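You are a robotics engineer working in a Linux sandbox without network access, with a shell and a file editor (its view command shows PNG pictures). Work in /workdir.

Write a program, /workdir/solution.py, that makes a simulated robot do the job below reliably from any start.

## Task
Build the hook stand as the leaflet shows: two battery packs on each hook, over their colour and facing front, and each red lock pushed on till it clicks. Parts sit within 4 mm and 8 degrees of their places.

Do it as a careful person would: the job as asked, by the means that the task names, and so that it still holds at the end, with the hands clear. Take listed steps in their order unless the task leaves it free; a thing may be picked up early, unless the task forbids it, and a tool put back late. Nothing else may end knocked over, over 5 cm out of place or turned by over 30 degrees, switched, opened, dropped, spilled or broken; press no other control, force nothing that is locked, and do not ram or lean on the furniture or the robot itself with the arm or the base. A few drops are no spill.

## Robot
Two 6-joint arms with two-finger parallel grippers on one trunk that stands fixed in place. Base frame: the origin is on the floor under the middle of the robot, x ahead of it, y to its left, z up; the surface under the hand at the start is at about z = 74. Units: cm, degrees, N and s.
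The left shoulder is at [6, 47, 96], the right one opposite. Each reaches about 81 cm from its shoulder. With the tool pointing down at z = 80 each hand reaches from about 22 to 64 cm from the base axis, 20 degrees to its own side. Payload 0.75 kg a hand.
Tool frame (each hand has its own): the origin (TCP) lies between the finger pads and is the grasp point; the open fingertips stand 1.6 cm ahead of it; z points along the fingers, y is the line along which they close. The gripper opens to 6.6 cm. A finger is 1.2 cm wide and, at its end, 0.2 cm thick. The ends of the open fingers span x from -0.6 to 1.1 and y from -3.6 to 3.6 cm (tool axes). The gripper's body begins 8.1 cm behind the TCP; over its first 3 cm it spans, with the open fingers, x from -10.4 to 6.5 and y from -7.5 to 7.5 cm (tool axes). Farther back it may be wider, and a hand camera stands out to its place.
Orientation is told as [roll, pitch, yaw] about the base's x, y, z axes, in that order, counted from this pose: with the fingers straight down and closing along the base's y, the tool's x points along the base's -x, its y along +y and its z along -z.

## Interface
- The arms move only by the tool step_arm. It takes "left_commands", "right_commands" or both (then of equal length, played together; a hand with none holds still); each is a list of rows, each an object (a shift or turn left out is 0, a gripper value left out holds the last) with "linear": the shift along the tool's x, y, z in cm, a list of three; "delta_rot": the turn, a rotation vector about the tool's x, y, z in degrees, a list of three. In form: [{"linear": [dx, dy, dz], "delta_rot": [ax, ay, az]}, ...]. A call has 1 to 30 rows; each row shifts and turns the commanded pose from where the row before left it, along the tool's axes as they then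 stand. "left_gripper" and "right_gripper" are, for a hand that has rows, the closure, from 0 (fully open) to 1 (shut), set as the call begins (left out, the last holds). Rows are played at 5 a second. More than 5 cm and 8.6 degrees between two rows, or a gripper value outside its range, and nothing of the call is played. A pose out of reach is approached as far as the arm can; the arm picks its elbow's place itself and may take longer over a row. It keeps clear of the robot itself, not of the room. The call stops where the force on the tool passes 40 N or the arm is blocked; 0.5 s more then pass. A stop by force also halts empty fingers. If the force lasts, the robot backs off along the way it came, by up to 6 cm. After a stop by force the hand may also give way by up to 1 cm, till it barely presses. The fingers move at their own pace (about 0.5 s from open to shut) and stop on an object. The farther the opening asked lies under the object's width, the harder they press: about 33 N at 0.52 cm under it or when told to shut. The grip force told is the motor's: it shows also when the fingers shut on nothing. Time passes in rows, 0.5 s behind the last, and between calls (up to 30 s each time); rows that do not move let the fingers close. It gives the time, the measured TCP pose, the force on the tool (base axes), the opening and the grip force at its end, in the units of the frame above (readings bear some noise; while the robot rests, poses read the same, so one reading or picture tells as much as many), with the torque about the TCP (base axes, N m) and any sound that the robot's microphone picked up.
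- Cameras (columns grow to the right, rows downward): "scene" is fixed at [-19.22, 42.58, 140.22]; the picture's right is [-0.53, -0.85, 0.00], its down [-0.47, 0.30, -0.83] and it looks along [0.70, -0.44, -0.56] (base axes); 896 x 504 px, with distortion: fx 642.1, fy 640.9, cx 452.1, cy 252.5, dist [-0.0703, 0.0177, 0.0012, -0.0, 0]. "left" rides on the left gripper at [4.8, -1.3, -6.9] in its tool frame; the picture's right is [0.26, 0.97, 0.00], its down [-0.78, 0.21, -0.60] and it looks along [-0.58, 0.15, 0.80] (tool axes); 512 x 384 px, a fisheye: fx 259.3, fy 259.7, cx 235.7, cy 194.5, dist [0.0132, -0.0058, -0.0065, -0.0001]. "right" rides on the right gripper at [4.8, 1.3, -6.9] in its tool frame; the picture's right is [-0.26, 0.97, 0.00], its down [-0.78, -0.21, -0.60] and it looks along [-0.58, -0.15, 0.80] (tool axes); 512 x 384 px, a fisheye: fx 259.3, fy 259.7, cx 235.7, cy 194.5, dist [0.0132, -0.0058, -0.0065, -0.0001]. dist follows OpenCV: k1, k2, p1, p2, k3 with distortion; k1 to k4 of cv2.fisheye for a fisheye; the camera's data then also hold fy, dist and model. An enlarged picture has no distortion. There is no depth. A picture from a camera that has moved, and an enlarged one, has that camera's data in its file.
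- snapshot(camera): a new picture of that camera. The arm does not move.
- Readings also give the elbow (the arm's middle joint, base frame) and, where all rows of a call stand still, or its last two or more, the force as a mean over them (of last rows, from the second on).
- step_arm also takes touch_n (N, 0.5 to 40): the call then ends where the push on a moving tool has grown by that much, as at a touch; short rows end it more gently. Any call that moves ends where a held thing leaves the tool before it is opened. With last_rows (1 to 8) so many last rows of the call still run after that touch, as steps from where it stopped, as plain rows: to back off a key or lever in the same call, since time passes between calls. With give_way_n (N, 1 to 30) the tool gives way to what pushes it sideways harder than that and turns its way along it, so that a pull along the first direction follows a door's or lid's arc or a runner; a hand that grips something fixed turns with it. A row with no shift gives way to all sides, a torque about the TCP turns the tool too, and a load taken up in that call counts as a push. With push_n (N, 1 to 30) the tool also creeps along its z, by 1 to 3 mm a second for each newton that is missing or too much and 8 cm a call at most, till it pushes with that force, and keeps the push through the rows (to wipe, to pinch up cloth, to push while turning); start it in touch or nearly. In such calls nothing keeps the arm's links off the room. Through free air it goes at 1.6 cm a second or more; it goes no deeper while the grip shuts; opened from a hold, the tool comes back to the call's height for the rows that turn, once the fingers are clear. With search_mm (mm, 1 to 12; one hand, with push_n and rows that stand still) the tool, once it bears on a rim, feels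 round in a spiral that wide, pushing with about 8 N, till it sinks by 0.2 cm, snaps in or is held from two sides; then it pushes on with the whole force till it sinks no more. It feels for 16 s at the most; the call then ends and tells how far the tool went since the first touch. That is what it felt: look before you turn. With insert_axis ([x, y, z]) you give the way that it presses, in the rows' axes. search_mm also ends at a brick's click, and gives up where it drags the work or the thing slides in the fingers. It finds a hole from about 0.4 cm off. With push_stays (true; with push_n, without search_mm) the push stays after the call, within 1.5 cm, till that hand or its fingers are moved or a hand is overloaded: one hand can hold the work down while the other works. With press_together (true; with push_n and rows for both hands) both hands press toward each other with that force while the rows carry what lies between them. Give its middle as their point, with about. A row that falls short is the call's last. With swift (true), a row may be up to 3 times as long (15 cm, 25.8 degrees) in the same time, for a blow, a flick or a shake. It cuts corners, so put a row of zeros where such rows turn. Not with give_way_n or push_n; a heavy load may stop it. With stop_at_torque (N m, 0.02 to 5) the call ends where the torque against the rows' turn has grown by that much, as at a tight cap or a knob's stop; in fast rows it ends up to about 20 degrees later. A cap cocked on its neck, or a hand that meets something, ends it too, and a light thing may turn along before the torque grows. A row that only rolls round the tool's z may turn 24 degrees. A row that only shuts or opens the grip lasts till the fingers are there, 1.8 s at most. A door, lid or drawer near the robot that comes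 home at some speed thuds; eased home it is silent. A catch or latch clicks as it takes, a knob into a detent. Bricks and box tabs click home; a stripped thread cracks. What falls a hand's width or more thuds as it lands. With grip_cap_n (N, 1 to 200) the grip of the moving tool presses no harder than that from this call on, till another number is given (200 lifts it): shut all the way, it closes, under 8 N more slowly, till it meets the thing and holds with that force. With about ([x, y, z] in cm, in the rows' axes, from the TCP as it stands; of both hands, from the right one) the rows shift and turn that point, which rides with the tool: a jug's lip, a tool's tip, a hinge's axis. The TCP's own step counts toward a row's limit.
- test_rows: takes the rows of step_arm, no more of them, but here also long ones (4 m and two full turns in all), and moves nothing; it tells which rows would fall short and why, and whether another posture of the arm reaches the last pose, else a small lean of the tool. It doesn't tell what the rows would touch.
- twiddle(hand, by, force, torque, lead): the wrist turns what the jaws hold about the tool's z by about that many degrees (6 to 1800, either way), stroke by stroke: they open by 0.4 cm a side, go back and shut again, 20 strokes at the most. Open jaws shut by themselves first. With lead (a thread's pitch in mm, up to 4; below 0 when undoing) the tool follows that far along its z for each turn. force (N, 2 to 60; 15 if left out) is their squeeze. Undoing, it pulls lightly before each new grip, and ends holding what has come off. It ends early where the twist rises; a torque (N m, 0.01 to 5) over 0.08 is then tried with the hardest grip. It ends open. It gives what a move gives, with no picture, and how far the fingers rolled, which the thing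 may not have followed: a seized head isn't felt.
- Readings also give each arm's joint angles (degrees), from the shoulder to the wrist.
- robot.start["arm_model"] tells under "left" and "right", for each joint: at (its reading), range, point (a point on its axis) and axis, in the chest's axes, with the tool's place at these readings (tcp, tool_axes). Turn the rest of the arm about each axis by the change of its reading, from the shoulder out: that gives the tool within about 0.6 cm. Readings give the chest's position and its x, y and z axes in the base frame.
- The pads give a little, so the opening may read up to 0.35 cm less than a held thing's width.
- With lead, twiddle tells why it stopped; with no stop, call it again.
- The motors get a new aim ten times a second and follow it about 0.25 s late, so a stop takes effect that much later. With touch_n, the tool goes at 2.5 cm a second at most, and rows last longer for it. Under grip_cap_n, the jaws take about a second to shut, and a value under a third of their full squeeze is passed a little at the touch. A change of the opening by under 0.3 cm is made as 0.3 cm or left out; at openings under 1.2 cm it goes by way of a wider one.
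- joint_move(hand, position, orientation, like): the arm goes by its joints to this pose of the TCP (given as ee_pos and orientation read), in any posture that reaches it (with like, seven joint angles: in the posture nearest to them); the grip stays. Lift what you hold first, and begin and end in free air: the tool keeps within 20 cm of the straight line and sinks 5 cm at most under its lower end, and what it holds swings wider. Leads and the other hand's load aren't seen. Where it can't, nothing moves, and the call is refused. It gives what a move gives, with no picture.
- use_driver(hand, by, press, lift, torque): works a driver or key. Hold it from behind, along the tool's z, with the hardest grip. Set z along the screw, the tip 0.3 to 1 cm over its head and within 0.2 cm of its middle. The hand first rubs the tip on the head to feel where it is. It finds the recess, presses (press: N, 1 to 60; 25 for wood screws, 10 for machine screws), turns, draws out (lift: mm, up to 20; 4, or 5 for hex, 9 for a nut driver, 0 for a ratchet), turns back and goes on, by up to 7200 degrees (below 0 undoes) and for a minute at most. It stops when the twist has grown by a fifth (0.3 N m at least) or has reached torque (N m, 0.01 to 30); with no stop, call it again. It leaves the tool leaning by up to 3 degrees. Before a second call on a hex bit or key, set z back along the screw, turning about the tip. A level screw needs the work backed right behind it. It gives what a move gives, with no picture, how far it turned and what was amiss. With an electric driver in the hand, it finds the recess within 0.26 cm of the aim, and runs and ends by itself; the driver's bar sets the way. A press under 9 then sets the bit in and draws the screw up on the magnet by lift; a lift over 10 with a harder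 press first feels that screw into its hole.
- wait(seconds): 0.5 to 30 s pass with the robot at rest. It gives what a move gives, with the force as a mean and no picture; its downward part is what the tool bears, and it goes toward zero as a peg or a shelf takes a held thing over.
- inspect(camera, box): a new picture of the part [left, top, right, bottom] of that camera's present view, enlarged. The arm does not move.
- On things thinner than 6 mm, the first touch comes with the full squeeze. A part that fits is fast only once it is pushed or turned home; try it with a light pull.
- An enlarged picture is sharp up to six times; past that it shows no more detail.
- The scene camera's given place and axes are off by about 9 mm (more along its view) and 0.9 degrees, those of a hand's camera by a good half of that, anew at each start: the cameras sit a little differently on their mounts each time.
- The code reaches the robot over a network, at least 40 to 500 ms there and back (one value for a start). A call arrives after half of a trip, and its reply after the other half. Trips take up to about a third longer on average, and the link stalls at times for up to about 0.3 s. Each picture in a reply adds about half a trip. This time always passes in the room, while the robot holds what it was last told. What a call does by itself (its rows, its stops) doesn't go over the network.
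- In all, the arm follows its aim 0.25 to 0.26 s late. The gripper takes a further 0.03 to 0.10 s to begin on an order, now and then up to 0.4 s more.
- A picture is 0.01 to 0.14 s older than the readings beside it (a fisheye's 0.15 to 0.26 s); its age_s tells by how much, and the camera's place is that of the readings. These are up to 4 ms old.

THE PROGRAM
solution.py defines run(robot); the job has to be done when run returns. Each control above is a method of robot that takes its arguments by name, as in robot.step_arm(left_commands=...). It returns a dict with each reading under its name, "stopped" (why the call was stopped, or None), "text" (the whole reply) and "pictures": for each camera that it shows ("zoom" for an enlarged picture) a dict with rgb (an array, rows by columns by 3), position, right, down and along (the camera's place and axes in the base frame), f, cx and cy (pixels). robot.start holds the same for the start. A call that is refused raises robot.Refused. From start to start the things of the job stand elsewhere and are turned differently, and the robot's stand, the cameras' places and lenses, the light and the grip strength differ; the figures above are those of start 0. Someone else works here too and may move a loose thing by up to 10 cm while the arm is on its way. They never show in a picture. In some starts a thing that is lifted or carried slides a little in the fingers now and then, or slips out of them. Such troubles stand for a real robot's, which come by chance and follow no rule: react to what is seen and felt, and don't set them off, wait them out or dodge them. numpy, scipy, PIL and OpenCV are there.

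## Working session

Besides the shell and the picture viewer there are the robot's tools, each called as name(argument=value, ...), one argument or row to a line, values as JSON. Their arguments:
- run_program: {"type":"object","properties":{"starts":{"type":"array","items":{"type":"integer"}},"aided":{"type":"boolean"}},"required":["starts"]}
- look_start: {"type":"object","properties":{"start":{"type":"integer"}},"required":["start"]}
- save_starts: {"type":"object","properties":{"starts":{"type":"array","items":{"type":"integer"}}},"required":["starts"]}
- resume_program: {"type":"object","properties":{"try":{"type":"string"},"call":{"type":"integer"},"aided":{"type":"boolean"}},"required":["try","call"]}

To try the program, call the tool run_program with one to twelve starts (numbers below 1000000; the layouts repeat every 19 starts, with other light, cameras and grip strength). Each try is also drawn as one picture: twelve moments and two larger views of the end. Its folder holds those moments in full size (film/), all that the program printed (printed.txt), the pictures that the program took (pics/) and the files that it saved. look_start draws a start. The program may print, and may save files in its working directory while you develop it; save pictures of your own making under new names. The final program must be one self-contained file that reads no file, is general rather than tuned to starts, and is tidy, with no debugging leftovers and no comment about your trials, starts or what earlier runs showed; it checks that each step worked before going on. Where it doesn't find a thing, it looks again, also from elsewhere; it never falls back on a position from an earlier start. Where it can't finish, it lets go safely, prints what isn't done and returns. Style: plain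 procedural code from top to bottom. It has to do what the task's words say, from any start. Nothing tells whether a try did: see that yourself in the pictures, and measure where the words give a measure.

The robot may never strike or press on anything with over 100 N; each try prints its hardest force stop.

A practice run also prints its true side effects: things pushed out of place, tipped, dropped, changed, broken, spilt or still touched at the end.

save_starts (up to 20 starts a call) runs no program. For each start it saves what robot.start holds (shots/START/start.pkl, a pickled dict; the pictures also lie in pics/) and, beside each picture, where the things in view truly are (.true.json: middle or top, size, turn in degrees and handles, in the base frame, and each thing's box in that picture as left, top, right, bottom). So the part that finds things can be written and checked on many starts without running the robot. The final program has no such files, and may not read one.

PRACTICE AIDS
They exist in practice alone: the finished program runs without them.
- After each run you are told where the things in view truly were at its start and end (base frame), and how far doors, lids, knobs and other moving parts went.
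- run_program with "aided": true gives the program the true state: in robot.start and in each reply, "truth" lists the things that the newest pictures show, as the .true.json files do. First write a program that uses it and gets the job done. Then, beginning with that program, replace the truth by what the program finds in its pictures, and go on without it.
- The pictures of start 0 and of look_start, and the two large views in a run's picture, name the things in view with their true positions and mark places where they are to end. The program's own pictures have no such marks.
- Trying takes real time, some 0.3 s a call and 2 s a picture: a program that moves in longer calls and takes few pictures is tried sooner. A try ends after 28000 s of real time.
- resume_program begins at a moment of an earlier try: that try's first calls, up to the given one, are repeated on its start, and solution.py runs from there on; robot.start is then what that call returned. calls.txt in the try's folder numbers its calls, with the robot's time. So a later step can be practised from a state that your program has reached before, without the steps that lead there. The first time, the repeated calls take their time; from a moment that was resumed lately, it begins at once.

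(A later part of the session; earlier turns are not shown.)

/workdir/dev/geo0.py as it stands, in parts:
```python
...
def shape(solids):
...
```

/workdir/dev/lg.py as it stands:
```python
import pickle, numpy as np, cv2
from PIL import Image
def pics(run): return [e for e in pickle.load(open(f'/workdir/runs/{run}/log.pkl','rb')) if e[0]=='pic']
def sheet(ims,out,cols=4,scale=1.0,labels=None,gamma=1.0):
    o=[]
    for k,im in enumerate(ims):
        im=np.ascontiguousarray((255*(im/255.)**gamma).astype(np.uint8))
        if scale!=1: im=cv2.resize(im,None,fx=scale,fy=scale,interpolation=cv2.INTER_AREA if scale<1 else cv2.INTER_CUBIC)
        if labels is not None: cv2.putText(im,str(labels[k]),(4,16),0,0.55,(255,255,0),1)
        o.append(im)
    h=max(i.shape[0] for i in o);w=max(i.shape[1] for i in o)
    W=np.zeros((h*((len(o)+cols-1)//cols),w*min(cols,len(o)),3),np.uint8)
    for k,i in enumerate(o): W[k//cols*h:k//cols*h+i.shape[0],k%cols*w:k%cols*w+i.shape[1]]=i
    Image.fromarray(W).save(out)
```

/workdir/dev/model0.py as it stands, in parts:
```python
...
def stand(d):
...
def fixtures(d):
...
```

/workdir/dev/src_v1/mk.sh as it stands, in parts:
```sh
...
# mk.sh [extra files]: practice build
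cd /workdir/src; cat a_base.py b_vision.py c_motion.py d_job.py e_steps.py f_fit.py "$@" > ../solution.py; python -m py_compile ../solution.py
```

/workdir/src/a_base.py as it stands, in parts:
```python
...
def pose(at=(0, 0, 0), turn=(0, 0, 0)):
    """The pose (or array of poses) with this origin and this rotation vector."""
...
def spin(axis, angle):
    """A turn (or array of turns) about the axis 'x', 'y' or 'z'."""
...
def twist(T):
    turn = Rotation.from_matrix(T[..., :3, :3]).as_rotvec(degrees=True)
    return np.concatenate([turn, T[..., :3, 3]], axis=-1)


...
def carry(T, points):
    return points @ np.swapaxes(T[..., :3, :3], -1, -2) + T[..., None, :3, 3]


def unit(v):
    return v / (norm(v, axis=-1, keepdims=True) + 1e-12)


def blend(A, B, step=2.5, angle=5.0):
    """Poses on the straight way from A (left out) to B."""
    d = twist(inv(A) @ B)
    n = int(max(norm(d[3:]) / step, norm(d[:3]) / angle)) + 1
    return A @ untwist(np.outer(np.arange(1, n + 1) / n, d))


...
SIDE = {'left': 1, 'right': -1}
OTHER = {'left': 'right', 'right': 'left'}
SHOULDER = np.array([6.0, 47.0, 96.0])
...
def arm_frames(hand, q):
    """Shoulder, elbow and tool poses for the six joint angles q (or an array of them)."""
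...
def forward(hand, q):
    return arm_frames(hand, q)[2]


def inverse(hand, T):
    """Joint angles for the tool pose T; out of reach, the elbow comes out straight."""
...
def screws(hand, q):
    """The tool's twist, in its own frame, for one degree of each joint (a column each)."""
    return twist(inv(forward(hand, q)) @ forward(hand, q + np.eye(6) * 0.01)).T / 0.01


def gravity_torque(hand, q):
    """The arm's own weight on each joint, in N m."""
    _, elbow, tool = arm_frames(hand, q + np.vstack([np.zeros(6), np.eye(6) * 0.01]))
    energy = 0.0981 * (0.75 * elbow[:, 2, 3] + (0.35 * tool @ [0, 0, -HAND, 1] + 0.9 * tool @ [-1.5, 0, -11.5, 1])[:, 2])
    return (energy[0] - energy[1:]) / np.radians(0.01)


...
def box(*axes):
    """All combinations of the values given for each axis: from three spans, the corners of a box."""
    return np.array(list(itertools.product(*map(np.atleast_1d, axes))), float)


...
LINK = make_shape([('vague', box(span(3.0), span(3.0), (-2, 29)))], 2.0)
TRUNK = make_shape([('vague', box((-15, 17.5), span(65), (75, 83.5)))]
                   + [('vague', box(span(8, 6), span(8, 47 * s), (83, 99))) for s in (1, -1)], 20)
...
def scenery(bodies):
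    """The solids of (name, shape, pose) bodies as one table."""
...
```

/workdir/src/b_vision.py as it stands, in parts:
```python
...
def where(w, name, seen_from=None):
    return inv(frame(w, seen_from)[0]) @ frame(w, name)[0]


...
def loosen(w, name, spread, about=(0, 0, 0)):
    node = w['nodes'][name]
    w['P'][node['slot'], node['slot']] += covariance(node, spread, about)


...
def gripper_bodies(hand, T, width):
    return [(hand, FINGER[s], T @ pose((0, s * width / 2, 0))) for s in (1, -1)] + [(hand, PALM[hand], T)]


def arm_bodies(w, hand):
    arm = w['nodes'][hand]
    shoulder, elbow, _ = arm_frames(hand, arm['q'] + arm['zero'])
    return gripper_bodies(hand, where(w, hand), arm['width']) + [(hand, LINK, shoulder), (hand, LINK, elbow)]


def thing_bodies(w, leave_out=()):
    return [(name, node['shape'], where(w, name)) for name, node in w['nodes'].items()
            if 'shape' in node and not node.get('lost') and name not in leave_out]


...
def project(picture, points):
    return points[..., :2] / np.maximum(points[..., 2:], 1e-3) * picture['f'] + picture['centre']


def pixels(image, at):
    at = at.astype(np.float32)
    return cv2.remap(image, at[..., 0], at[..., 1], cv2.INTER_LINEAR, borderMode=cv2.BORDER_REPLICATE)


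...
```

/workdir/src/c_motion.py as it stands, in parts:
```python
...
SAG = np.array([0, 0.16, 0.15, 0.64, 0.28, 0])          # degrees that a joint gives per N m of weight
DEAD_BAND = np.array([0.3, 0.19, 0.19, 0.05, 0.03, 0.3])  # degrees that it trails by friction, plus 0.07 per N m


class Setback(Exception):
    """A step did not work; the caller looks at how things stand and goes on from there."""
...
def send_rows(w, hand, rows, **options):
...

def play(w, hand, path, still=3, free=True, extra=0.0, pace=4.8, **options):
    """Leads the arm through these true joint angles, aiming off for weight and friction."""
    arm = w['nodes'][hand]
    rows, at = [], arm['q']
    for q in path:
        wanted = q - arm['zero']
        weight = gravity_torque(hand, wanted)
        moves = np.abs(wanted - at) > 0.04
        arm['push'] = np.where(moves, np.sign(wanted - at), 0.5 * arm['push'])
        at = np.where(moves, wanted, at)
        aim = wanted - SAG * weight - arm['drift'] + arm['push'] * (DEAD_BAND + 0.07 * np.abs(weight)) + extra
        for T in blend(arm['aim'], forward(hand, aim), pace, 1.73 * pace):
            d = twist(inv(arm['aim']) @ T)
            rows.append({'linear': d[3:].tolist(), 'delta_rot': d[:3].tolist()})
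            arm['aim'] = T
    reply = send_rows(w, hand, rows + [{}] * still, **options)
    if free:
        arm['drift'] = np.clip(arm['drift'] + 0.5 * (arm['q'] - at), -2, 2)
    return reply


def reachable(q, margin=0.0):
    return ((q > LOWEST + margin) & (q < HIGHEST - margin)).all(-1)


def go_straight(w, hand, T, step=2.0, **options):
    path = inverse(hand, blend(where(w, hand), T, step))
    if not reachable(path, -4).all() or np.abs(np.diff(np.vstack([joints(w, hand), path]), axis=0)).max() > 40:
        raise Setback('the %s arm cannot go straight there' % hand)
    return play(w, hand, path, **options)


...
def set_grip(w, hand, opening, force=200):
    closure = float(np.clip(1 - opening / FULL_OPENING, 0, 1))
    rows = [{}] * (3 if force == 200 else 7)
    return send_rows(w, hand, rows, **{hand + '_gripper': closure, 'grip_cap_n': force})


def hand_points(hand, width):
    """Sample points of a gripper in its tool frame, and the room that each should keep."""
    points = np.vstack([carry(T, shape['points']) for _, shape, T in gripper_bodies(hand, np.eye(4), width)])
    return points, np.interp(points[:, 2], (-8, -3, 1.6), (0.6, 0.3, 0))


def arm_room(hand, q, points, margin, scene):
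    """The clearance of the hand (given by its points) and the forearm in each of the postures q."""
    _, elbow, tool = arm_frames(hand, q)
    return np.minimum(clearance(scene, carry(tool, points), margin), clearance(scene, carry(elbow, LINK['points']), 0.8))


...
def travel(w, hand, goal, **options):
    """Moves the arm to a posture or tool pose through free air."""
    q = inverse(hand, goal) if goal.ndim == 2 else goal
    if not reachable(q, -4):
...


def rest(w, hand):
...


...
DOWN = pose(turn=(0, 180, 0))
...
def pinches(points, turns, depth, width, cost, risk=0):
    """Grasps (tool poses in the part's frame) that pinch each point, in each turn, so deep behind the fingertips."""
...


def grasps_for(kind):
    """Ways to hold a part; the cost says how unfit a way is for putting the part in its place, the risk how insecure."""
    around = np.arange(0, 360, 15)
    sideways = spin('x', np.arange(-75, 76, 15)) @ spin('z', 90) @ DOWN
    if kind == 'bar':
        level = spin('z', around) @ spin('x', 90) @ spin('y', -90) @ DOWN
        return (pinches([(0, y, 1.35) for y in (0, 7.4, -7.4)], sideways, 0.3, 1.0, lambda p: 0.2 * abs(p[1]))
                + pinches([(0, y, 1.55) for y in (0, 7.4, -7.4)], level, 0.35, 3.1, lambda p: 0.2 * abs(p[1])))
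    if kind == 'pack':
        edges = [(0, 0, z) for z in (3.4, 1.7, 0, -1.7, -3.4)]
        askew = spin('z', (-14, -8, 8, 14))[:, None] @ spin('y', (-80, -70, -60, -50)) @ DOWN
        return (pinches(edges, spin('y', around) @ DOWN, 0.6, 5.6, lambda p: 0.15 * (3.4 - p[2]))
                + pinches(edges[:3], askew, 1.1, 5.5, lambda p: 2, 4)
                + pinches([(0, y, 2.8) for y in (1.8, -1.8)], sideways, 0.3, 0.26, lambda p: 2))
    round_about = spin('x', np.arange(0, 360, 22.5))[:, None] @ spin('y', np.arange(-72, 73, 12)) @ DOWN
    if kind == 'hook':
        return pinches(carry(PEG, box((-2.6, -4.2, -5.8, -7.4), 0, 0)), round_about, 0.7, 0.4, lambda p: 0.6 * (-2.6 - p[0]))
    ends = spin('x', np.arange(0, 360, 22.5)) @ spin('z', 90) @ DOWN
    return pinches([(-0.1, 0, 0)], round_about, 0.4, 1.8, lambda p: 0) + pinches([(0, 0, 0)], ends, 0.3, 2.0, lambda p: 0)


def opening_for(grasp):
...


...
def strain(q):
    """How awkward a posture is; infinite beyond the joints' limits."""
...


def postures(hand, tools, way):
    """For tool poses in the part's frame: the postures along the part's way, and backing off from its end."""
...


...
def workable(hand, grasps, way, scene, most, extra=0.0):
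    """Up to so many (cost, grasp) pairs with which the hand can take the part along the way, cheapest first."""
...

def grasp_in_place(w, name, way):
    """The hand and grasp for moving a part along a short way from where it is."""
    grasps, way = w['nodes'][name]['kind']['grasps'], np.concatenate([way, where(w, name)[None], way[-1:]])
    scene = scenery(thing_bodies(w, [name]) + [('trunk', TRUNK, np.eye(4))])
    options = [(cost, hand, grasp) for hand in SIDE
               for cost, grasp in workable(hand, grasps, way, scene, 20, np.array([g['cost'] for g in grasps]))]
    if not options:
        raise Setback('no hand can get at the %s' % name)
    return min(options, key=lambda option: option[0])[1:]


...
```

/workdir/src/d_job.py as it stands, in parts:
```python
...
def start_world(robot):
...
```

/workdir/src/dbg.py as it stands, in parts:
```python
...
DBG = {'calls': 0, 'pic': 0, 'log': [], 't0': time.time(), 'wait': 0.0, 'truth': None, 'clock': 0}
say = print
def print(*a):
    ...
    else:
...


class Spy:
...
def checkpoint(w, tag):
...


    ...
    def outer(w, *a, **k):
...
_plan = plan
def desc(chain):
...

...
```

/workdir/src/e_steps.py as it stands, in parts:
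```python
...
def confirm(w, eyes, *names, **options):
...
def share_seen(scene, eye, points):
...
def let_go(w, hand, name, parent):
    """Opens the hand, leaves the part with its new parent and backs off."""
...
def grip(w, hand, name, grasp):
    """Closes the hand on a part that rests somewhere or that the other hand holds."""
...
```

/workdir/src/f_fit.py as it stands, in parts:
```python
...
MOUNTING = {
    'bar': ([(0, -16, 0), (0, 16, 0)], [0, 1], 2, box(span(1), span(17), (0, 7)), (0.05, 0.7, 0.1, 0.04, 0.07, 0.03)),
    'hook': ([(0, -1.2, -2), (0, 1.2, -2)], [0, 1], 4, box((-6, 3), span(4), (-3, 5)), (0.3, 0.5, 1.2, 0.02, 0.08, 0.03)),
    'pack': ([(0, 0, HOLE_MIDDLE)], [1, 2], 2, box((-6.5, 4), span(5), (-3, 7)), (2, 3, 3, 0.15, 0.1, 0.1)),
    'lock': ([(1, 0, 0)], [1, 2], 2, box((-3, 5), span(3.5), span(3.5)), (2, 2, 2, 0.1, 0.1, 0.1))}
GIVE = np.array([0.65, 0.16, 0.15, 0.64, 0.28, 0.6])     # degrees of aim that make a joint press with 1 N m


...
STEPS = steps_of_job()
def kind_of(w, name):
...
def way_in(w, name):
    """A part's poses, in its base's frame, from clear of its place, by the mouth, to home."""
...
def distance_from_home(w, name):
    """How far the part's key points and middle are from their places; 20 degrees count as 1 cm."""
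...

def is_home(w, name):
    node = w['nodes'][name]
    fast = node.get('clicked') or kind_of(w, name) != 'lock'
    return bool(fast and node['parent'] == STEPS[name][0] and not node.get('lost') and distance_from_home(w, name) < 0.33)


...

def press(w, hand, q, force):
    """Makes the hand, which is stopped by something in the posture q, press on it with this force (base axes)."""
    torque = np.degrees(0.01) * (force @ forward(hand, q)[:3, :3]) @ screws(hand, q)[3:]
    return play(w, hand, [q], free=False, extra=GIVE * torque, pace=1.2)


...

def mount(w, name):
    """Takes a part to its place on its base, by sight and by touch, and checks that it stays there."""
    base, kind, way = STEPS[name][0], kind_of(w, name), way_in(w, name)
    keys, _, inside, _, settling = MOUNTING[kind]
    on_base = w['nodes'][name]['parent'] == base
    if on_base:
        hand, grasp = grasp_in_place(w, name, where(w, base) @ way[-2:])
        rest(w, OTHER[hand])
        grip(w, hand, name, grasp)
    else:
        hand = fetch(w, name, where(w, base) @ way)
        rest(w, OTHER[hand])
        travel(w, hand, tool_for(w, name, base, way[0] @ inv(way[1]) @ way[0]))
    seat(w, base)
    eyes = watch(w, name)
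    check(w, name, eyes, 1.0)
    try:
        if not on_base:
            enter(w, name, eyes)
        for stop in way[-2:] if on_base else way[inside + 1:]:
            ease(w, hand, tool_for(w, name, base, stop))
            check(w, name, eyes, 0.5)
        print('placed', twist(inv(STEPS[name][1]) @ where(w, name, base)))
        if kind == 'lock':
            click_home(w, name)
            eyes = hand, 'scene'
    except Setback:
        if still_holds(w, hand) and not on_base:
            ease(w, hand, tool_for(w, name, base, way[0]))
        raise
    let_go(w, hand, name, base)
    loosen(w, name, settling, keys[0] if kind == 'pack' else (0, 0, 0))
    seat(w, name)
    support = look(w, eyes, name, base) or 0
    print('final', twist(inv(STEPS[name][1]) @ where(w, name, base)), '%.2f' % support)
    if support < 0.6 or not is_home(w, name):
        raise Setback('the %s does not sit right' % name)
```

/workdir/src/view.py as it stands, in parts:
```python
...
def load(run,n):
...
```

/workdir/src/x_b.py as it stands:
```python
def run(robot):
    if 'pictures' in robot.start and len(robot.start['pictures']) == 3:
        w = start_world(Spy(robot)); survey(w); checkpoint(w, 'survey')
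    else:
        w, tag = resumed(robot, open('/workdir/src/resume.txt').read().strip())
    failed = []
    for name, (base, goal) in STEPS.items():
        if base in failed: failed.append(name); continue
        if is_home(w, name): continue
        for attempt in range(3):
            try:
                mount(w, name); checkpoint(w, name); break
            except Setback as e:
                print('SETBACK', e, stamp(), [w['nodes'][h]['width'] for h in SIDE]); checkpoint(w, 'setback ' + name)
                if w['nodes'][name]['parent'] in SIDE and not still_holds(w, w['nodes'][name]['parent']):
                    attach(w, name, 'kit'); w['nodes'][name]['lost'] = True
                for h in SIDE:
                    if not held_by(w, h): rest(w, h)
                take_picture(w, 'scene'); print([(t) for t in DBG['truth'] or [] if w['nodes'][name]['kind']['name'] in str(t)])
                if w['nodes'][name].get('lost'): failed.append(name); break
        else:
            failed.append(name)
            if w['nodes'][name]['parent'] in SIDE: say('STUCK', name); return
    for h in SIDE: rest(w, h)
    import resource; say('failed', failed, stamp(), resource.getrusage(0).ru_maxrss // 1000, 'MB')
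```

```bash
cd /workdir/src; python - <<'EOF'
import re
s=open('c_motion.py').read()
old=s[s.index("def play("):s.index("def reachable(")]
new='''def play(w, hand, path, still=3, free=True, torque=None, pace=4.8, **options):
    """Leads the arm through these true joint angles, aiming off for weight, friction and the torque to be exerted."""
    arm = w['nodes'][hand]
    rows, at = [], arm['q']
    for q in path:
        wanted = q - arm['zero']
        weight = gravity_torque(hand, wanted)
        moves = np.abs(wanted - at) > 0.04
        arm['push'] = np.where(moves, np.sign(wanted - at), 0.5 * arm['push']) if torque is None else np.tanh(2 * torque)
        at = np.where(moves, wanted, at)
        aim = wanted - SAG * weight - arm['drift'] + arm['push'] * (DEAD_BAND + 0.07 * np.abs(weight))
        for T in blend(arm['aim'], forward(hand, aim if torque is None else aim + GIVE * torque), pace, 1.73 * pace):
            d = twist(inv(arm['aim']) @ T)
            rows.append({'linear': d[3:].tolist(), 'delta_rot': d[:3].tolist()})
            arm['aim'] = T
    reply = send_rows(w, hand, rows + [{}] * still, **options)
    if free:
        arm['drift'] = np.clip(arm['drift'] + 0.5 * (arm['q'] - at), -2, 2)
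    return reply


def press(w, hand, T, force):
    """Makes the hand, which something stops at the tool pose T, press on it with this force (base axes)."""
    q = inverse(hand, T)
    torque = np.degrees(0.01) * (np.array(force, float) @ T[:3, :3]) @ screws(hand, q)[3:]
    return play(w, hand, [q], free=False, torque=torque, pace=1.2)


'''
s=s.replace(old,new)
s=s.replace('''DEAD_BAND = np.array([0.3, 0.19, 0.19, 0.05, 0.03, 0.3])  # degrees that it trails by friction, plus 0.07 per N m
''','''GIVE = np.array([0.65, 0.16, 0.15, 0.64, 0.28, 0.6])     # degrees of aim that make it press with 1 N m
DEAD_BAND = np.array([0.3, 0.19, 0.19, 0.05, 0.03, 0.3])  # degrees that it trails by friction, plus 0.07 per N m
''')
s=s.replace('''    return pinches([(-0.1, 0, 0)], round_about, 0.4, 1.8, lambda p: 0) + pinches([(0, 0, 0)], ends, 0.3, 2.0, lambda p: 0)''',
'''    return pinches([(-0.1, 0, 0)], round_about, 0.4, 1.8, lambda p: 0) + pinches([(0, 0, 0)], ends, 0.3, 2.0, lambda p: np.inf)''')
s=s.replace('''def grasp_in_place(w, name, way):
    """The hand and grasp for moving a part along a short way from where it is."""
    grasps, way = w['nodes'][name]['kind']['grasps'], np.concatenate([way, where(w, name)[None], way[-1:]])
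    scene = scenery(thing_bodies(w, [name]) + [('trunk', TRUNK, np.eye(4))])
    options = [(cost, hand, grasp) for hand in SIDE
               for cost, grasp in workable(hand, grasps, way, scene, 20, np.array([g['cost'] for g in grasps]))]
    if not options:
        raise Setback('no hand can get at the %s' % name)
    return min(options, key=lambda option: option[0])[1:]
''','''def fixtures(w, leave_out=()):
    return scenery(thing_bodies(w, leave_out) + [('trunk', TRUNK, np.eye(4))])


def grasps_in_place(w, name, way):
    """(cost, hand, grasp) options, cheapest first, for moving a part along a short way from where it is."""
    grasps, way = w['nodes'][name]['kind']['grasps'], np.concatenate([way, where(w, name)[None], way[-1:]])
    scene, unfit = fixtures(w, [name]), np.array([grasp['cost'] for grasp in grasps])
    options = [(cost, hand, grasp) for hand in SIDE for cost, grasp in workable(hand, grasps, way, scene, 40, unfit)]
    if not options:
        raise Setback('no hand can get at the %s' % name)
    return sorted(options, key=lambda option: option[0])
''')
s=s.replace('''    scene = scenery(thing_bodies(w, [name]) + [('trunk', TRUNK, np.eye(4))])
    if node['parent'] in SIDE:''','''    scene = fixtures(w, [name])
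    if node['parent'] in SIDE:''')
open('c_motion.py','w').write(s)

s=open('f_fit.py').read()
s=s.replace("GIVE = np.array([0.65, 0.16, 0.15, 0.64, 0.28, 0.6])     # degrees of aim that make a joint press with 1 N m\n","")
old=s[s.index("def press("):s.index("def mount(")]
s=s.replace(old,'')
s=s.replace("hand, grasp = grasp_in_place(w, name, where(w, base) @ way[-2:])","_, hand, grasp = grasps_in_place(w, name, where(w, base) @ way[-2:])[0]")
s=s.replace('''        if kind == 'lock':
            click_home(w, name)
            eyes = hand, 'scene'
''','')
s=s.replace('''def is_home(w, name):
    node = w['nodes'][name]
    fast = node.get('clicked') or kind_of(w, name) != 'lock'
    return bool(fast and node['parent'] == STEPS[name][0] and not node.get('lost') and distance_from_home(w, name) < 0.33)
''','''def is_placed(w, name):
    node = w['nodes'][name]
    return node['parent'] == STEPS[name][0] and not node.get('lost') and distance_from_home(w, name) < 0.33


def is_done(w, name):
    return is_placed(w, name) and (kind_of(w, name) != 'lock' or w['nodes'][name].get('clicked', False))
''')
s=s.replace("if support < 0.6 or not is_home(w, name):","if support < 0.6 or not is_placed(w, name):")
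s+='''

# ---------------------------------------------------------------- clicking the locks

def posture_bodies(hand, q, width):
    _, elbow, tool = arm_frames(hand, q)
    return gripper_bodies(hand, tool, width) + [(hand, LINK, elbow)]


def stand_holds(w, hand, y):
    """Costs and postures (touching, above) for pressing the stand's foot down with shut fingers, near this y of it."""
    choices = box(np.arange(-15, 16, 3), np.arange(-90, 91, 22.5), (15, 30, 45), np.arange(0, 360, 45))
    tools = (where(w, 'stand') @ pose(np.outer(choices[:, 0], (0, 1, 0)) + [-10.8, 0, 0.6]) @ spin('z', choices[:, 1])
             @ spin('y', -choices[:, 2]) @ DOWN @ spin('z', choices[:, 3]) @ pose((-0.35, 0, -1.6)))
    q = inverse(hand, pose(np.outer((0, 3.0), (0, 0, 1))) @ tools[:, None])
    costs = strain(q).max(1) + (np.abs(choices[:, 0] - y) / 6) ** 1.5 + choices[:, 2] / 90
    q, costs = q[np.isfinite(costs)], costs[np.isfinite(costs)]
    points, margin = hand_points(hand, 0)
    behind = points[:, 2] < -1
    room = arm_room(hand, q.reshape(-1, 6), points[behind][::3], margin[behind][::3], fixtures(w)).reshape(-1, 2).min(1)
    costs = costs + 3 * (1 - room).clip(0)
    best = [k for k in np.argsort(costs) if room[k] > 0.4][:150]
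    return costs[best], q[best]


def plan_click(w, name):
    """The pushing hand, its grasp, and the postures of the other hand, which holds the stand."""
    lock, best = where(w, name), (np.inf, None)
    holds = {hand: stand_holds(w, OTHER[hand], where(w, name, 'stand')[1, 3]) for hand in SIDE}
    for cost, hand, grasp in grasps_in_place(w, name, lock @ pose([(0.4, 0, 0)])):
        cost += (max(abs(lock[1, 3] - SIDE[hand] * SHOULDER[1]) - 42, 0) / 5) ** 2
        costs, q = holds[hand]
        if len(costs) and cost + costs[0] < best[0]:
            pusher = postures(hand, grasp['tool'], lock[None])
            scene = scenery([body for p in pusher for body in posture_bodies(hand, p, opening_for(grasp))])
            points, margin = hand_points(OTHER[hand], 0)
            room = arm_room(OTHER[hand], q[:, 0], points[::3], margin[::3], scene)
            total = np.where(room > 0.7, cost + costs + 2 * (2 - room), np.inf)
            if total.min() < best[0]:
                best = total.min(), (hand, grasp, q[total.argmin()])
    if best[1] is None:
        raise Setback('the hands have no room to push the %s' % name)
    print('click plan %.1f' % best[0], name, desc([(*best[1][:2], None)]), 'dy %.0f' % abs(lock[1, 3] - SIDE[best[1][0]] * 47), 'hold', carry(inv(where(w, 'stand')) @ forward(OTHER[best[1][0]], best[1][2][0]), np.array([(0.35, 0, 1.6)]))[0].round(0), forward(OTHER[best[1][0]], best[1][2][0])[:3, 2].round(1))
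    return best[1]


def click_home(w, name):
    """Pushes a lock that is on its peg, harder and harder till it snaps, while the other hand holds the stand."""
    hand, grasp, (touching, above) = plan_click(w, name)
    helper, base = OTHER[hand], STEPS[name][0]
    rest(w, hand)
    set_grip(w, helper, 0)
    travel(w, helper, above)
    go_straight(w, helper, forward(helper, touching), step=0.7, pace=0.8, free=False)
    grip(w, hand, name, grasp)
    spot, start, along = where(w, helper), where(w, hand), where(w, base)[:3, 0]
    press(w, helper, spot, (0, 0, -12))
    press(w, helper, where(w, helper), (0, 0, -28) - 4 * along)
    w['heard'], gone = '', 0
    try:
        for force in np.arange(8, 31, 2.5):
            press(w, hand, pose(gone * along) @ start, force * along)
            gone = (where(w, hand) - start)[:3, 3] @ along
            print('   push', force, np.array(DBG['last'][hand + '_mean force']), (where(w, hand) - start)[:3, 3], np.array(DBG['last'][helper + '_mean force']), (where(w, helper) - spot)[:3, 3])
            if 'snap' in w['heard'] or gone > 1.2:
                break
    finally:
        w['nodes'][name]['clicked'] = 'snap' in w['heard']
        for arm in (hand, helper):
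            press(w, arm, where(w, arm), (0, 0, 0))
        let_go(w, hand, name, base)
        go_straight(w, helper, pose((0, 0, 3)) @ where(w, helper), step=1.0)
        loosen(w, 'stand', (0, 0, 0.7, 0.2, 0.2, 0))
        loosen(w, name, MOUNTING['lock'][4])
    confirm(w, (hand, 'scene'), name, base)
    print('clicked', twist(inv(STEPS[name][1]) @ where(w, name, base)), twist(where(w, 'stand', 'kit')))
    rest(w, hand)
    rest(w, helper)
    if not is_done(w, name):
        raise Setback('the %s has not clicked' % name)
'''
open('f_fit.py','w').write(s)
s=open('x_b.py').read()
s=s.replace("if is_home(w, name): continue","if is_done(w, name): continue").replace("mount(w, name); checkpoint(w, name); break","""if not is_placed(w, name): mount(w, name); checkpoint(w, name)
                if not is_done(w, name): click_home(w, name); checkpoint(w, name + ' click')
                break""")
open('x_b.py','w').write(s)
EOF
cat view.py | head -20
cat > /tmp/t2.py <<'EOF'
import sys; sys.path.insert(0,'/workdir/src')
from view import *
from view import _plan
LAY={0:(35.8,-5),1:(35.8,10),2:(40.8,0),3:(40.8,-5),4:(35.8,0),5:(40.8,5),7:(35.8,5),8:(40.8,-10),9:(30.8,0),10:(40.8,10),11:(30.8,-5),14:(30.8,-10),15:(30.8,5),18:(45.8,5)}
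for L in map(int,sys.argv[2:]):
    w=start_world(Fake); x0,y0=LAY[L]; w['nodes']['kit']['T']=pose((x0+20,y0,74.8)); say('layout',L,LAY[L])
    for name,(base,goal) in STEPS.items():
        if any(k in name for k in sys.argv[1].split(',')):
            t=time.time(); way=where(w,base)@way_in(w,name)
            cost,chain=_plan(w,name,way)
            say('  %-14s %.1fs cost %.1f %s'%(name,time.time()-t,cost,desc(chain)))
        w['nodes'][name].update(parent=base,T=goal)
        if 'click' in sys.argv[1] and 'lock' in name:
            try: plan_click(w,name)
            except Setback as e: say(e)
EOF
./mk.sh dbg.py x_b.py; cd ..; time python /tmp/t2.py click 0 1 2 3 4 5 7 8 9 10 11 14 15 18
```

```text
"""view.py run pic... : overlays of the model (before the fit: cyan, after: magenta)"""
import sys; sys.path.insert(0,'/workdir/dev')
from lg import sheet
for f in ('a_base','b_vision','c_motion','d_job','e_steps','f_fit','dbg'): exec(open('/workdir/src/%s.py'%f).read())
observe,measure,take_picture=_observe,measure,_take_picture
class Fake:
    start=pickle.load(open('/workdir/shots/0/start.pkl','rb'))
_W=[]
def load(run,n):
    if not _W: _W.append(start_world(Fake))
    w=_W[0]; pic,state,calls,truth=pickle.load(open('/workdir/runs/%s/st/%03d.pkl'%(run,n),'rb')); restore(w,state)
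    pic['rgb']=cv2.imdecode(pic['jpg'],1); pic['image']=cv2.GaussianBlur(pic['rgb'].astype(np.float32)/255,(0,0),.8); pic['truth']=truth; pic['calls']=calls
    return w,pic
def overlay(w,pic,im,col,z=1):
    B=thing_bodies(w)+arm_bodies(w,'left')+arm_bodies(w,'right'); sc=scenery(B); cam=where(w,pic['camera'])
    for b in thing_bodies(w):
        o=outline(pic,cam,sc,b,7/z)
        if o:
            for p in np.round((project(pic,o[0])+.5)*z-.5).astype(int): cv2.circle(im,tuple(map(int,p)),1,col,-1)
def picture_of(run,n,mode='fit',z=1):
layout 0 (35.8, -5)
click plan 0.7 lock 1 l pt[-0.1,0,0] z[0.2,-0.4,-0.9] y[0,0.9,0.4] dy 41 hold [-11.  12.   1.] [ 0.4  0.4 -0.9]
click plan 1.3 lock 2 r pt[-0.1,0,0] z[0.4,0.3,-0.8] y[0,0.9,0.4] dy 46 hold [-11.   3.   1.] [ 0.7 -0.3 -0.7]
click plan 0.6 lock 3 r pt[-0.1,0,0] z[0.4,0,-0.9] y[0,1,0] dy 38 hold [-11.  -3.   1.] [ 0.7 -0.3 -0.7]
click plan 1.2 lock 4 r pt[-0.1,0,0] z[0.4,0,-0.9] y[0,1,0] dy 31 hold [-11.  -9.   1.] [ 0.5 -0.5 -0.7]
layout 1 (35.8, 10)
click plan 2.9 lock 1 l pt[-0.1,0,0] z[0.2,0,-1] y[0,1,0] dy 26 hold [-11.   3.   1.] [ 0.5  0.5 -0.7]
click plan 1.1 lock 2 l pt[-0.1,0,0] z[0.6,0,-0.8] y[0,1,0] dy 33 hold [-11.  -0.   1.] [ 0.7  0.3 -0.7]
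click plan 0.6 lock 3 l pt[-0.1,0,0] z[0.2,-0.4,-0.9] y[0,0.9,0.4] dy 41 hold [-11.  -3.   1.] [ 0.4  0.4 -0.9]
click plan 1.4 lock 4 r pt[-0.1,0,0] z[0.4,0.3,-0.8] y[0,0.9,0.4] dy 46 hold [-11. -12.   1.] [ 0.7 -0.3 -0.7]
layout 2 (40.8, 0)
click plan 1.4 lock 1 l pt[-0.1,0,0] z[0.2,0,-1] y[0,1,0] dy 36 hold [-11.   6.   1.] [ 0.4  0.4 -0.9]
click plan 0.8 lock 2 l pt[-0.1,0,0] z[0.4,-0.3,-0.8] y[0,0.9,0.4] dy 43 hold [-11.   3.   1.] [ 0.7  0.3 -0.7]
click plan 0.8 lock 3 r pt[-0.1,0,0] z[0.4,0.3,-0.8] y[0,0.9,0.4] dy 43 hold [-11.  -3.   1.] [ 0.7 -0.3 -0.7]
click plan 1.4 lock 4 r pt[-0.1,0,0] z[0.6,0,-0.8] y[0,1,0] dy 36 hold [-11.  -6.   1.] [ 0.7 -0.3 -0.7]
layout 3 (40.8, -5)
click plan 0.8 lock 1 l pt[-0.1,0,0] z[0.4,0,-0.9] y[0,1,0] dy 41 hold [-11.   9.   1.] [ 0.7  0.3 -0.7]
click plan 1.3 lock 2 r pt[-0.1,0,0] z[0.4,0.3,-0.8] y[0,0.9,0.4] dy 46 hold [-11.   3.   1.] [ 0.7 -0.3 -0.7]
click plan 0.7 lock 3 r pt[-0.1,0,0] z[0.4,0,-0.9] y[0,1,0] dy 38 hold [-11.  -3.   1.] [ 0.7 -0.3 -0.7]
click plan 2.2 lock 4 r pt[-0.1,0,0] z[0.6,0,-0.8] y[0,1,0] dy 31 hold [-11.  -3.   1.] [ 0.7 -0.3 -0.7]
layout 4 (35.8, 0)
click plan 0.8 lock 1 l pt[-0.1,0,0] z[0.4,0,-0.9] y[0,1,0] dy 36 hold [-11.   9.   1.] [ 0.7  0.3 -0.7]
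click plan 0.8 lock 2 l pt[-0.1,0,0] z[0.4,-0.3,-0.8] y[0,0.9,0.4] dy 43 hold [-11.   3.   1.] [ 0.7  0.3 -0.7]
click plan 0.8 lock 3 r pt[-0.1,0,0] z[0.4,0.3,-0.8] y[0,0.9,0.4] dy 43 hold [-11.  -3.   1.] [ 0.7 -0.3 -0.7]
click plan 0.8 lock 4 r pt[-0.1,0,0] z[0.4,0,-0.9] y[0,1,0] dy 36 hold [-11.  -9.   1.] [ 0.7 -0.3 -0.7]
layout 5 (40.8, 5)
click plan 2.2 lock 1 l pt[-0.1,0,0] z[0.6,0,-0.8] y[0,1,0] dy 31 hold [-11.   3.   1.] [ 0.7  0.3 -0.7]
click plan 0.8 lock 2 l pt[-0.1,0,0] z[0.4,-0.3,-0.8] y[0,0.9,0.4] dy 38 hold [-11.   3.   1.] [ 0.7  0.3 -0.7]
click plan 1.2 lock 3 l pt[-0.1,0,0] z[0.2,-0.4,-0.9] y[0,0.9,0.4] dy 46 hold [-11.  -3.   1.] [ 0.4  0.4 -0.9]
click plan 0.8 lock 4 r pt[-0.1,0,0] z[0.4,0,-0.9] y[0,1,0] dy 41 hold [-11.  -9.   1.] [ 0.7 -0.3 -0.7]
layout 7 (35.8, 5)
click plan 1.7 lock 1 l pt[-0.1,0,0] z[0.4,0,-0.9] y[0,1,0] dy 31 hold [-11.   9.   1.] [ 0.5  0.5 -0.7]
click plan 0.7 lock 2 l pt[-0.1,0,0] z[0.2,0,-1] y[0,1,0] dy 38 hold [-11.   3.   1.] [ 0.7  0.3 -0.7]
click plan 1.3 lock 3 l pt[-0.1,0,0] z[0.2,-0.4,-0.9] y[0,0.9,0.4] dy 46 hold [-11.  -3.   1.] [ 0.4  0.4 -0.9]
click plan 0.7 lock 4 r pt[-0.1,0,0] z[0.2,0,-1] y[0,1,0] dy 41 hold [-11. -12.   1.] [ 0.7 -0.3 -0.7]
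layout 8 (40.8, -10)
click plan 1.3 lock 1 l pt[-0.1,0,0] z[0.2,-0.4,-0.9] y[0,0.9,0.4] dy 46 hold [-11.  12.   1.] [ 0.4  0.4 -0.9]
click plan 0.8 lock 2 r pt[-0.1,0,0] z[0.4,0.3,-0.8] y[0,0.9,0.4] dy 41 hold [-11.   3.   1.] [ 0.7 -0.3 -0.7]
click plan 1.5 lock 3 r pt[-0.1,0,0] z[0.6,0,-0.8] y[0,1,0] dy 33 hold [-11.  -0.   1.] [ 0.5 -0.5 -0.7]
click plan 3.5 lock 4 r pt[-0.1,0,0] z[0.6,0,-0.8] y[0,1,0] dy 26 hold [-11.  -0.   1.] [ 0.5 -0.5 -0.7]
layout 9 (30.8, 0)
click plan 0.7 lock 1 l pt[-0.1,0,0] z[0.2,-0.4,-0.9] y[0,0.9,0.4] dy 36 hold [-11.  12.   1.] [ 0.4  0.4 -0.9]
click plan 0.8 lock 2 l pt[-0.1,0,0] z[0.2,0,-1] y[0,1,0] dy 43 hold [-11.   3.   1.] [ 0.7  0.3 -0.7]
click plan 0.8 lock 3 r pt[-0.1,0,0] z[0.6,0.3,-0.7] y[0,0.9,0.4] dy 43 hold [-11.  -3.   1.] [ 0.7 -0.3 -0.7]
click plan 0.8 lock 4 r pt[-0.1,0,0] z[0.4,0,-0.9] y[0,1,0] dy 36 hold [-11.  -9.   1.] [ 0.7 -0.3 -0.7]
layout 10 (40.8, 10)
click plan 4.0 lock 1 l pt[-0.1,0,0] z[0.6,0,-0.8] y[0,1,0] dy 26 hold [-11.   0.   1.] [ 0.5  0.5 -0.7]
click plan 1.8 lock 2 l pt[-0.1,0,0] z[0.6,0,-0.8] y[0,1,0] dy 33 hold [-11.  -3.   1.] [ 0.4  0.4 -0.9]
click plan 0.9 lock 3 l pt[-0.1,0,0] z[0.4,0,-0.9] y[0,1,0] dy 41 hold [-11.  -6.   1.] [ 0.7  0.3 -0.7]
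click plan 1.4 lock 4 r pt[-0.1,0,0] z[0.4,0.3,-0.8] y[0,0.9,0.4] dy 46 hold [-11. -12.   1.] [ 0.7 -0.3 -0.7]
layout 11 (30.8, -5)
click plan 0.7 lock 1 l pt[-0.1,0,0] z[0.2,-0.4,-0.9] y[0,0.9,0.4] dy 41 hold [-11.  12.   1.] [ 0.4  0.4 -0.9]
click plan 1.3 lock 2 r pt[-0.1,0,0] z[0.4,0.3,-0.8] y[0,0.9,0.4] dy 46 hold [-11.   3.   1.] [ 0.7 -0.3 -0.7]
click plan 0.6 lock 3 r pt[-0.1,0,0] z[0.4,0,-0.9] y[0,1,0] dy 38 hold [-11.  -3.   1.] [ 0.7 -0.3 -0.7]
click plan 1.3 lock 4 r pt[-0.1,0,0] z[0.4,0,-0.9] y[0,1,0] dy 31 hold [-11.  -9.   1.] [ 0.5 -0.5 -0.7]
layout 14 (30.8, -10)
click plan 1.3 lock 1 l pt[-0.1,0,0] z[0.4,-0.3,-0.8] y[0,0.9,0.4] dy 46 hold [-11.  12.   1.] [ 0.7  0.3 -0.7]
click plan 0.7 lock 2 r pt[-0.1,0,0] z[0.2,0,-1] y[0,1,0] dy 41 hold [-11.   3.   1.] [ 0.7 -0.3 -0.7]
click plan 1.0 lock 3 r pt[-0.1,0,0] z[0.6,0,-0.8] y[0,1,0] dy 33 hold [-11.   0.   1.] [ 0.7 -0.3 -0.7]
click plan 2.4 lock 4 r pt[-0.1,0,0] z[0.6,0,-0.8] y[0,1,0] dy 26 hold [-11.  -6.   1.] [ 0.5 -0.5 -0.7]
layout 15 (30.8, 5)
click plan 1.3 lock 1 l pt[-0.1,0,0] z[0.2,0,-1] y[0,1,0] dy 31 hold [-11.   6.   1.] [ 0.4  0.4 -0.9]
click plan 0.7 lock 2 l pt[-0.1,0,0] z[0,0,-1] y[0,1,0] dy 38 hold [-11.   3.   1.] [ 0.5  0.2 -0.9]
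click plan 1.3 lock 3 l pt[-0.1,0,0] z[0,-0.4,-0.9] y[0,0.9,0.4] dy 46 hold [-11.  -3.   1.] [ 0.5  0.2 -0.9]
click plan 0.7 lock 4 r pt[-0.1,0,0] z[0.2,0,-1] y[0,1,0] dy 41 hold [-11. -12.   1.] [ 0.7 -0.3 -0.7]
layout 18 (45.8, 5)
click plan 3.2 lock 1 l pt[-0.1,0,0] z[0.6,0,-0.8] y[0,1,0] dy 31 hold [-11.  -0.   1.] [ 0.7  0.3 -0.7]
click plan 1.2 lock 2 l pt[-0.1,0,0] z[0.6,0,-0.8] y[0,1,0] dy 38 hold [-11.  -0.   1.] [ 0.7  0.3 -0.7]
click plan 1.5 lock 3 l pt[-0.1,0,0] z[0.4,-0.3,-0.8] y[0,0.9,0.4] dy 46 hold [-11.  -6.   1.] [ 0.5  0.2 -0.9]
click plan 0.9 lock 4 r pt[-0.1,0,0] z[0.6,0.3,-0.7] y[0,0.9,0.4] dy 41 hold [-11.  -9.   1.] [ 0.7 -0.3 -0.7]
real	0m50.640s
user	1m9.674s
sys	0m0.254s
```

```bash
cd /workdir; grep -E "SETBACK|left the" runs/020_start33/log.txt runs/020_start36/log.txt | cut -c1-200 | head -20; sed -n 20,40p src/view.py
```

```text
runs/020_start33/log.txt:   [call 341 step_arm] stopped in row 7 (left hand): the held thing left the tool; the commanded pose is now the measured one ['stopped in row 7 (left hand): the held thing le
runs/020_start33/log.txt:SETBACK the left arm stopped: stopped in row 7 (left hand): the held thing left the tool; the commanded pose is now the measured one [c342 p169 466s cpu42] [2.06, 2.09]
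runs/020_start33/log.txt:   [call 595 step_arm] stopped in row 2 (left hand): the held thing left the tool; the commanded pose is now the measured one ['stopped in row 2 (left hand): the held thing le
runs/020_start33/log.txt:SETBACK the left arm stopped: stopped in row 2 (left hand): the held thing left the tool; the commanded pose is now the measured one [c596 p305 821s cpu75] [1.54, 6.55]
runs/020_start36/log.txt:SETBACK the lock 1 is not where it was thought to be [c696 p378 926s cpu104] [1.99, 3.47]
runs/020_start36/log.txt:SETBACK the lock 1 is not where it was thought to be [c704 p381 936s cpu105] [1.99, 3.47]
runs/020_start36/log.txt:SETBACK the lock 1 is not where it was thought to be [c712 p384 945s cpu107] [1.99, 3.47]
runs/020_start36/log.txt:SETBACK the left arm finds no free way [c753 p407 1008s cpu114] [0.0, 1.68]
runs/020_start36/log.txt:SETBACK the left arm finds no free way [c779 p423 1056s cpu119] [0.0, 1.68]
runs/020_start36/log.txt:SETBACK the left arm finds no free way [c804 p439 1097s cpu126] [0.0, 1.68]
def picture_of(run,n,mode='fit',z=1):
    w,pic=load(run,n); im=np.ascontiguousarray(cv2.resize((255*(pic['rgb']/255.)**.65).astype(np.uint8),None,fx=z,fy=z,interpolation=cv2.INTER_CUBIC))
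    if mode in('both','pre'): overlay(w,pic,im,(0,255,255),z)
    if mode in('both','fit'): observe(w,[pic]); print(n,'; '.join(DBG['log'])); DBG['log'].clear(); overlay(w,pic,im,(255,0,255),z)
    return im
if __name__=='__main__':
    run,mode,scale,cols=sys.argv[1],sys.argv[2],float(sys.argv[3]),int(sys.argv[4]); N=list(map(int,sys.argv[5:]))
    sheet([picture_of(run,n,mode,max(scale,1)) for n in N],'/tmp/a.png',cols,min(scale,1),labels=N)
def hit(w,pic,node,px,axis,val):
    M=where(w,pic['camera'],node); d=M[:3,:3]@np.r_[(np.array(px,float)-pic['centre'])/pic['f'],1]; o=M[:3,3]
    return (o+d*(val-o[axis])/d[axis]).round(2)
def scatter(series,xr,yr,title='',S=(260,220)):
    im=np.full((S[1],S[0],3),255,np.uint8); f=lambda x,y:(int((x-xr[0])/(xr[1]-xr[0])*(S[0]-10)+5),int((yr[1]-y)/(yr[1]-yr[0])*(S[1]-10)+5))
    for v in np.linspace(*yr,9): cv2.line(im,f(xr[0],v),f(xr[1],v),(150,150,150) if abs(v)<1e-9 else (225,225,225))
    cv2.line(im,f(0,yr[0]),f(0,yr[1]),(150,150,150))
    for x,y,c in series: cv2.circle(im,f(np.clip(x,*xr),np.clip(y,*yr)),2,c,-1)
    cv2.putText(im,title,(6,16),0,.45,(0,0,0)); return im
```

```bash
cd /workdir; python src/view.py 020_start33 none 1 1 306
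```

```text
(no output)
```

View /tmp/a.png

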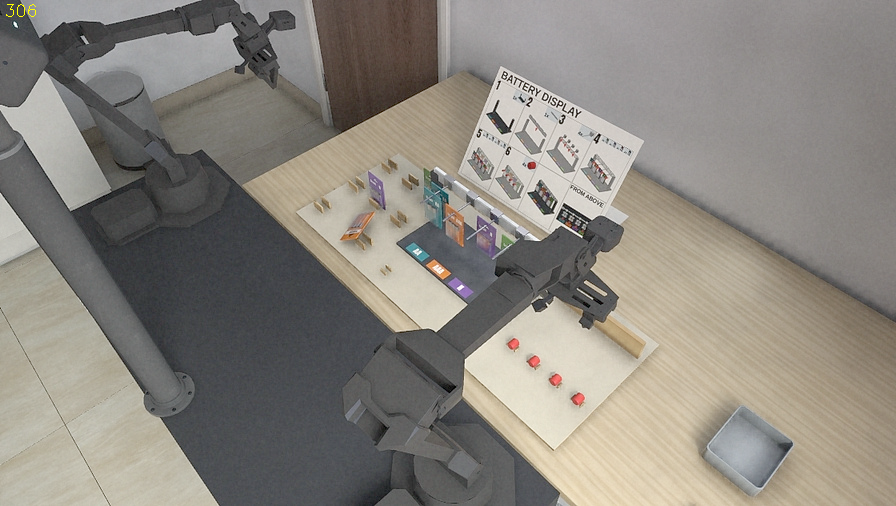

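```bash
cd /workdir; cat > /tmp/t5.py <<'EOF'
import sys; sys.path.insert(0,'/workdir/src')
from view import *
ims=[]
for s in (1,3,8,9,13,18):
    st=pickle.load(open('/workdir/shots/%d/start.pkl'%s,'rb')); ims.append(st['pictures']['scene']['rgb'][40:480,150:800])
sheet(ims,'/tmp/a.png',3,0.62,labels=[1,3,8,9,13,18])
# rectified pack faces
out=[]
for run in ('020_start21','020_start33','020_start30'):
    best={}
    for n in range(1,380,1):
        if not os.path.exists('/workdir/runs/%s/st/%03d.pkl'%(run,n)): break
        if not _W if False else False: pass
        w,pic=load(run,n) if n%2 else (None,None)
        if w is None: continue
        cam=where(w,pic['camera']); sc=None
        for name in ('teal pack 1','orange pack 1','purple pack 2','green pack 2'):
            M=inv(cam)@where(w,name); P=box(0,np.linspace(-2.6,2.6,4),np.linspace(-4.5,4.5,5)); X=carry(M,P)
            at=project(pic,X)
            if not ((at>0)&(at<pic['image'].shape[1::-1])).all(): continue
            face=unit(M[:3,3])@M[:3,0]; q=abs(face)**2*min(pic['f']/norm(M[:3,3]),20); side=int(face>0)
            if q<best.get((name,side),(0,))[0] or abs(face)<.3: continue
            sc=sc or scenery([b for b in thing_bodies(w) if b[0]!=name]+arm_bodies(w,'left')+arm_bodies(w,'right'))
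            q*=share_seen(sc,cam[:3,3],carry(where(w,name),P))**4
            if q>best.get((name,side),(0,))[0]:
                G=box(-0.125 if side else 0.125,np.linspace(3,-3,90),np.linspace(5,-5,150)); im=pixels(pic['rgb'],project(pic,carry(M,G)).reshape(90,150,2)).transpose(1,0,2)
                best[(name,side)]=q,im
    out+=[best.get((n,s),(0,np.zeros((150,90,3),np.uint8)))[1] for s in (1,0) for n in ('teal pack 1','orange pack 1','purple pack 2','green pack 2')]
sheet([np.ascontiguousarray(o) for o in out],'/tmp/b.png',8,1)
EOF
sed -i '/if not _W if False/d' /tmp/t5.py; python /tmp/t5.py
```

```text
(no output)
```

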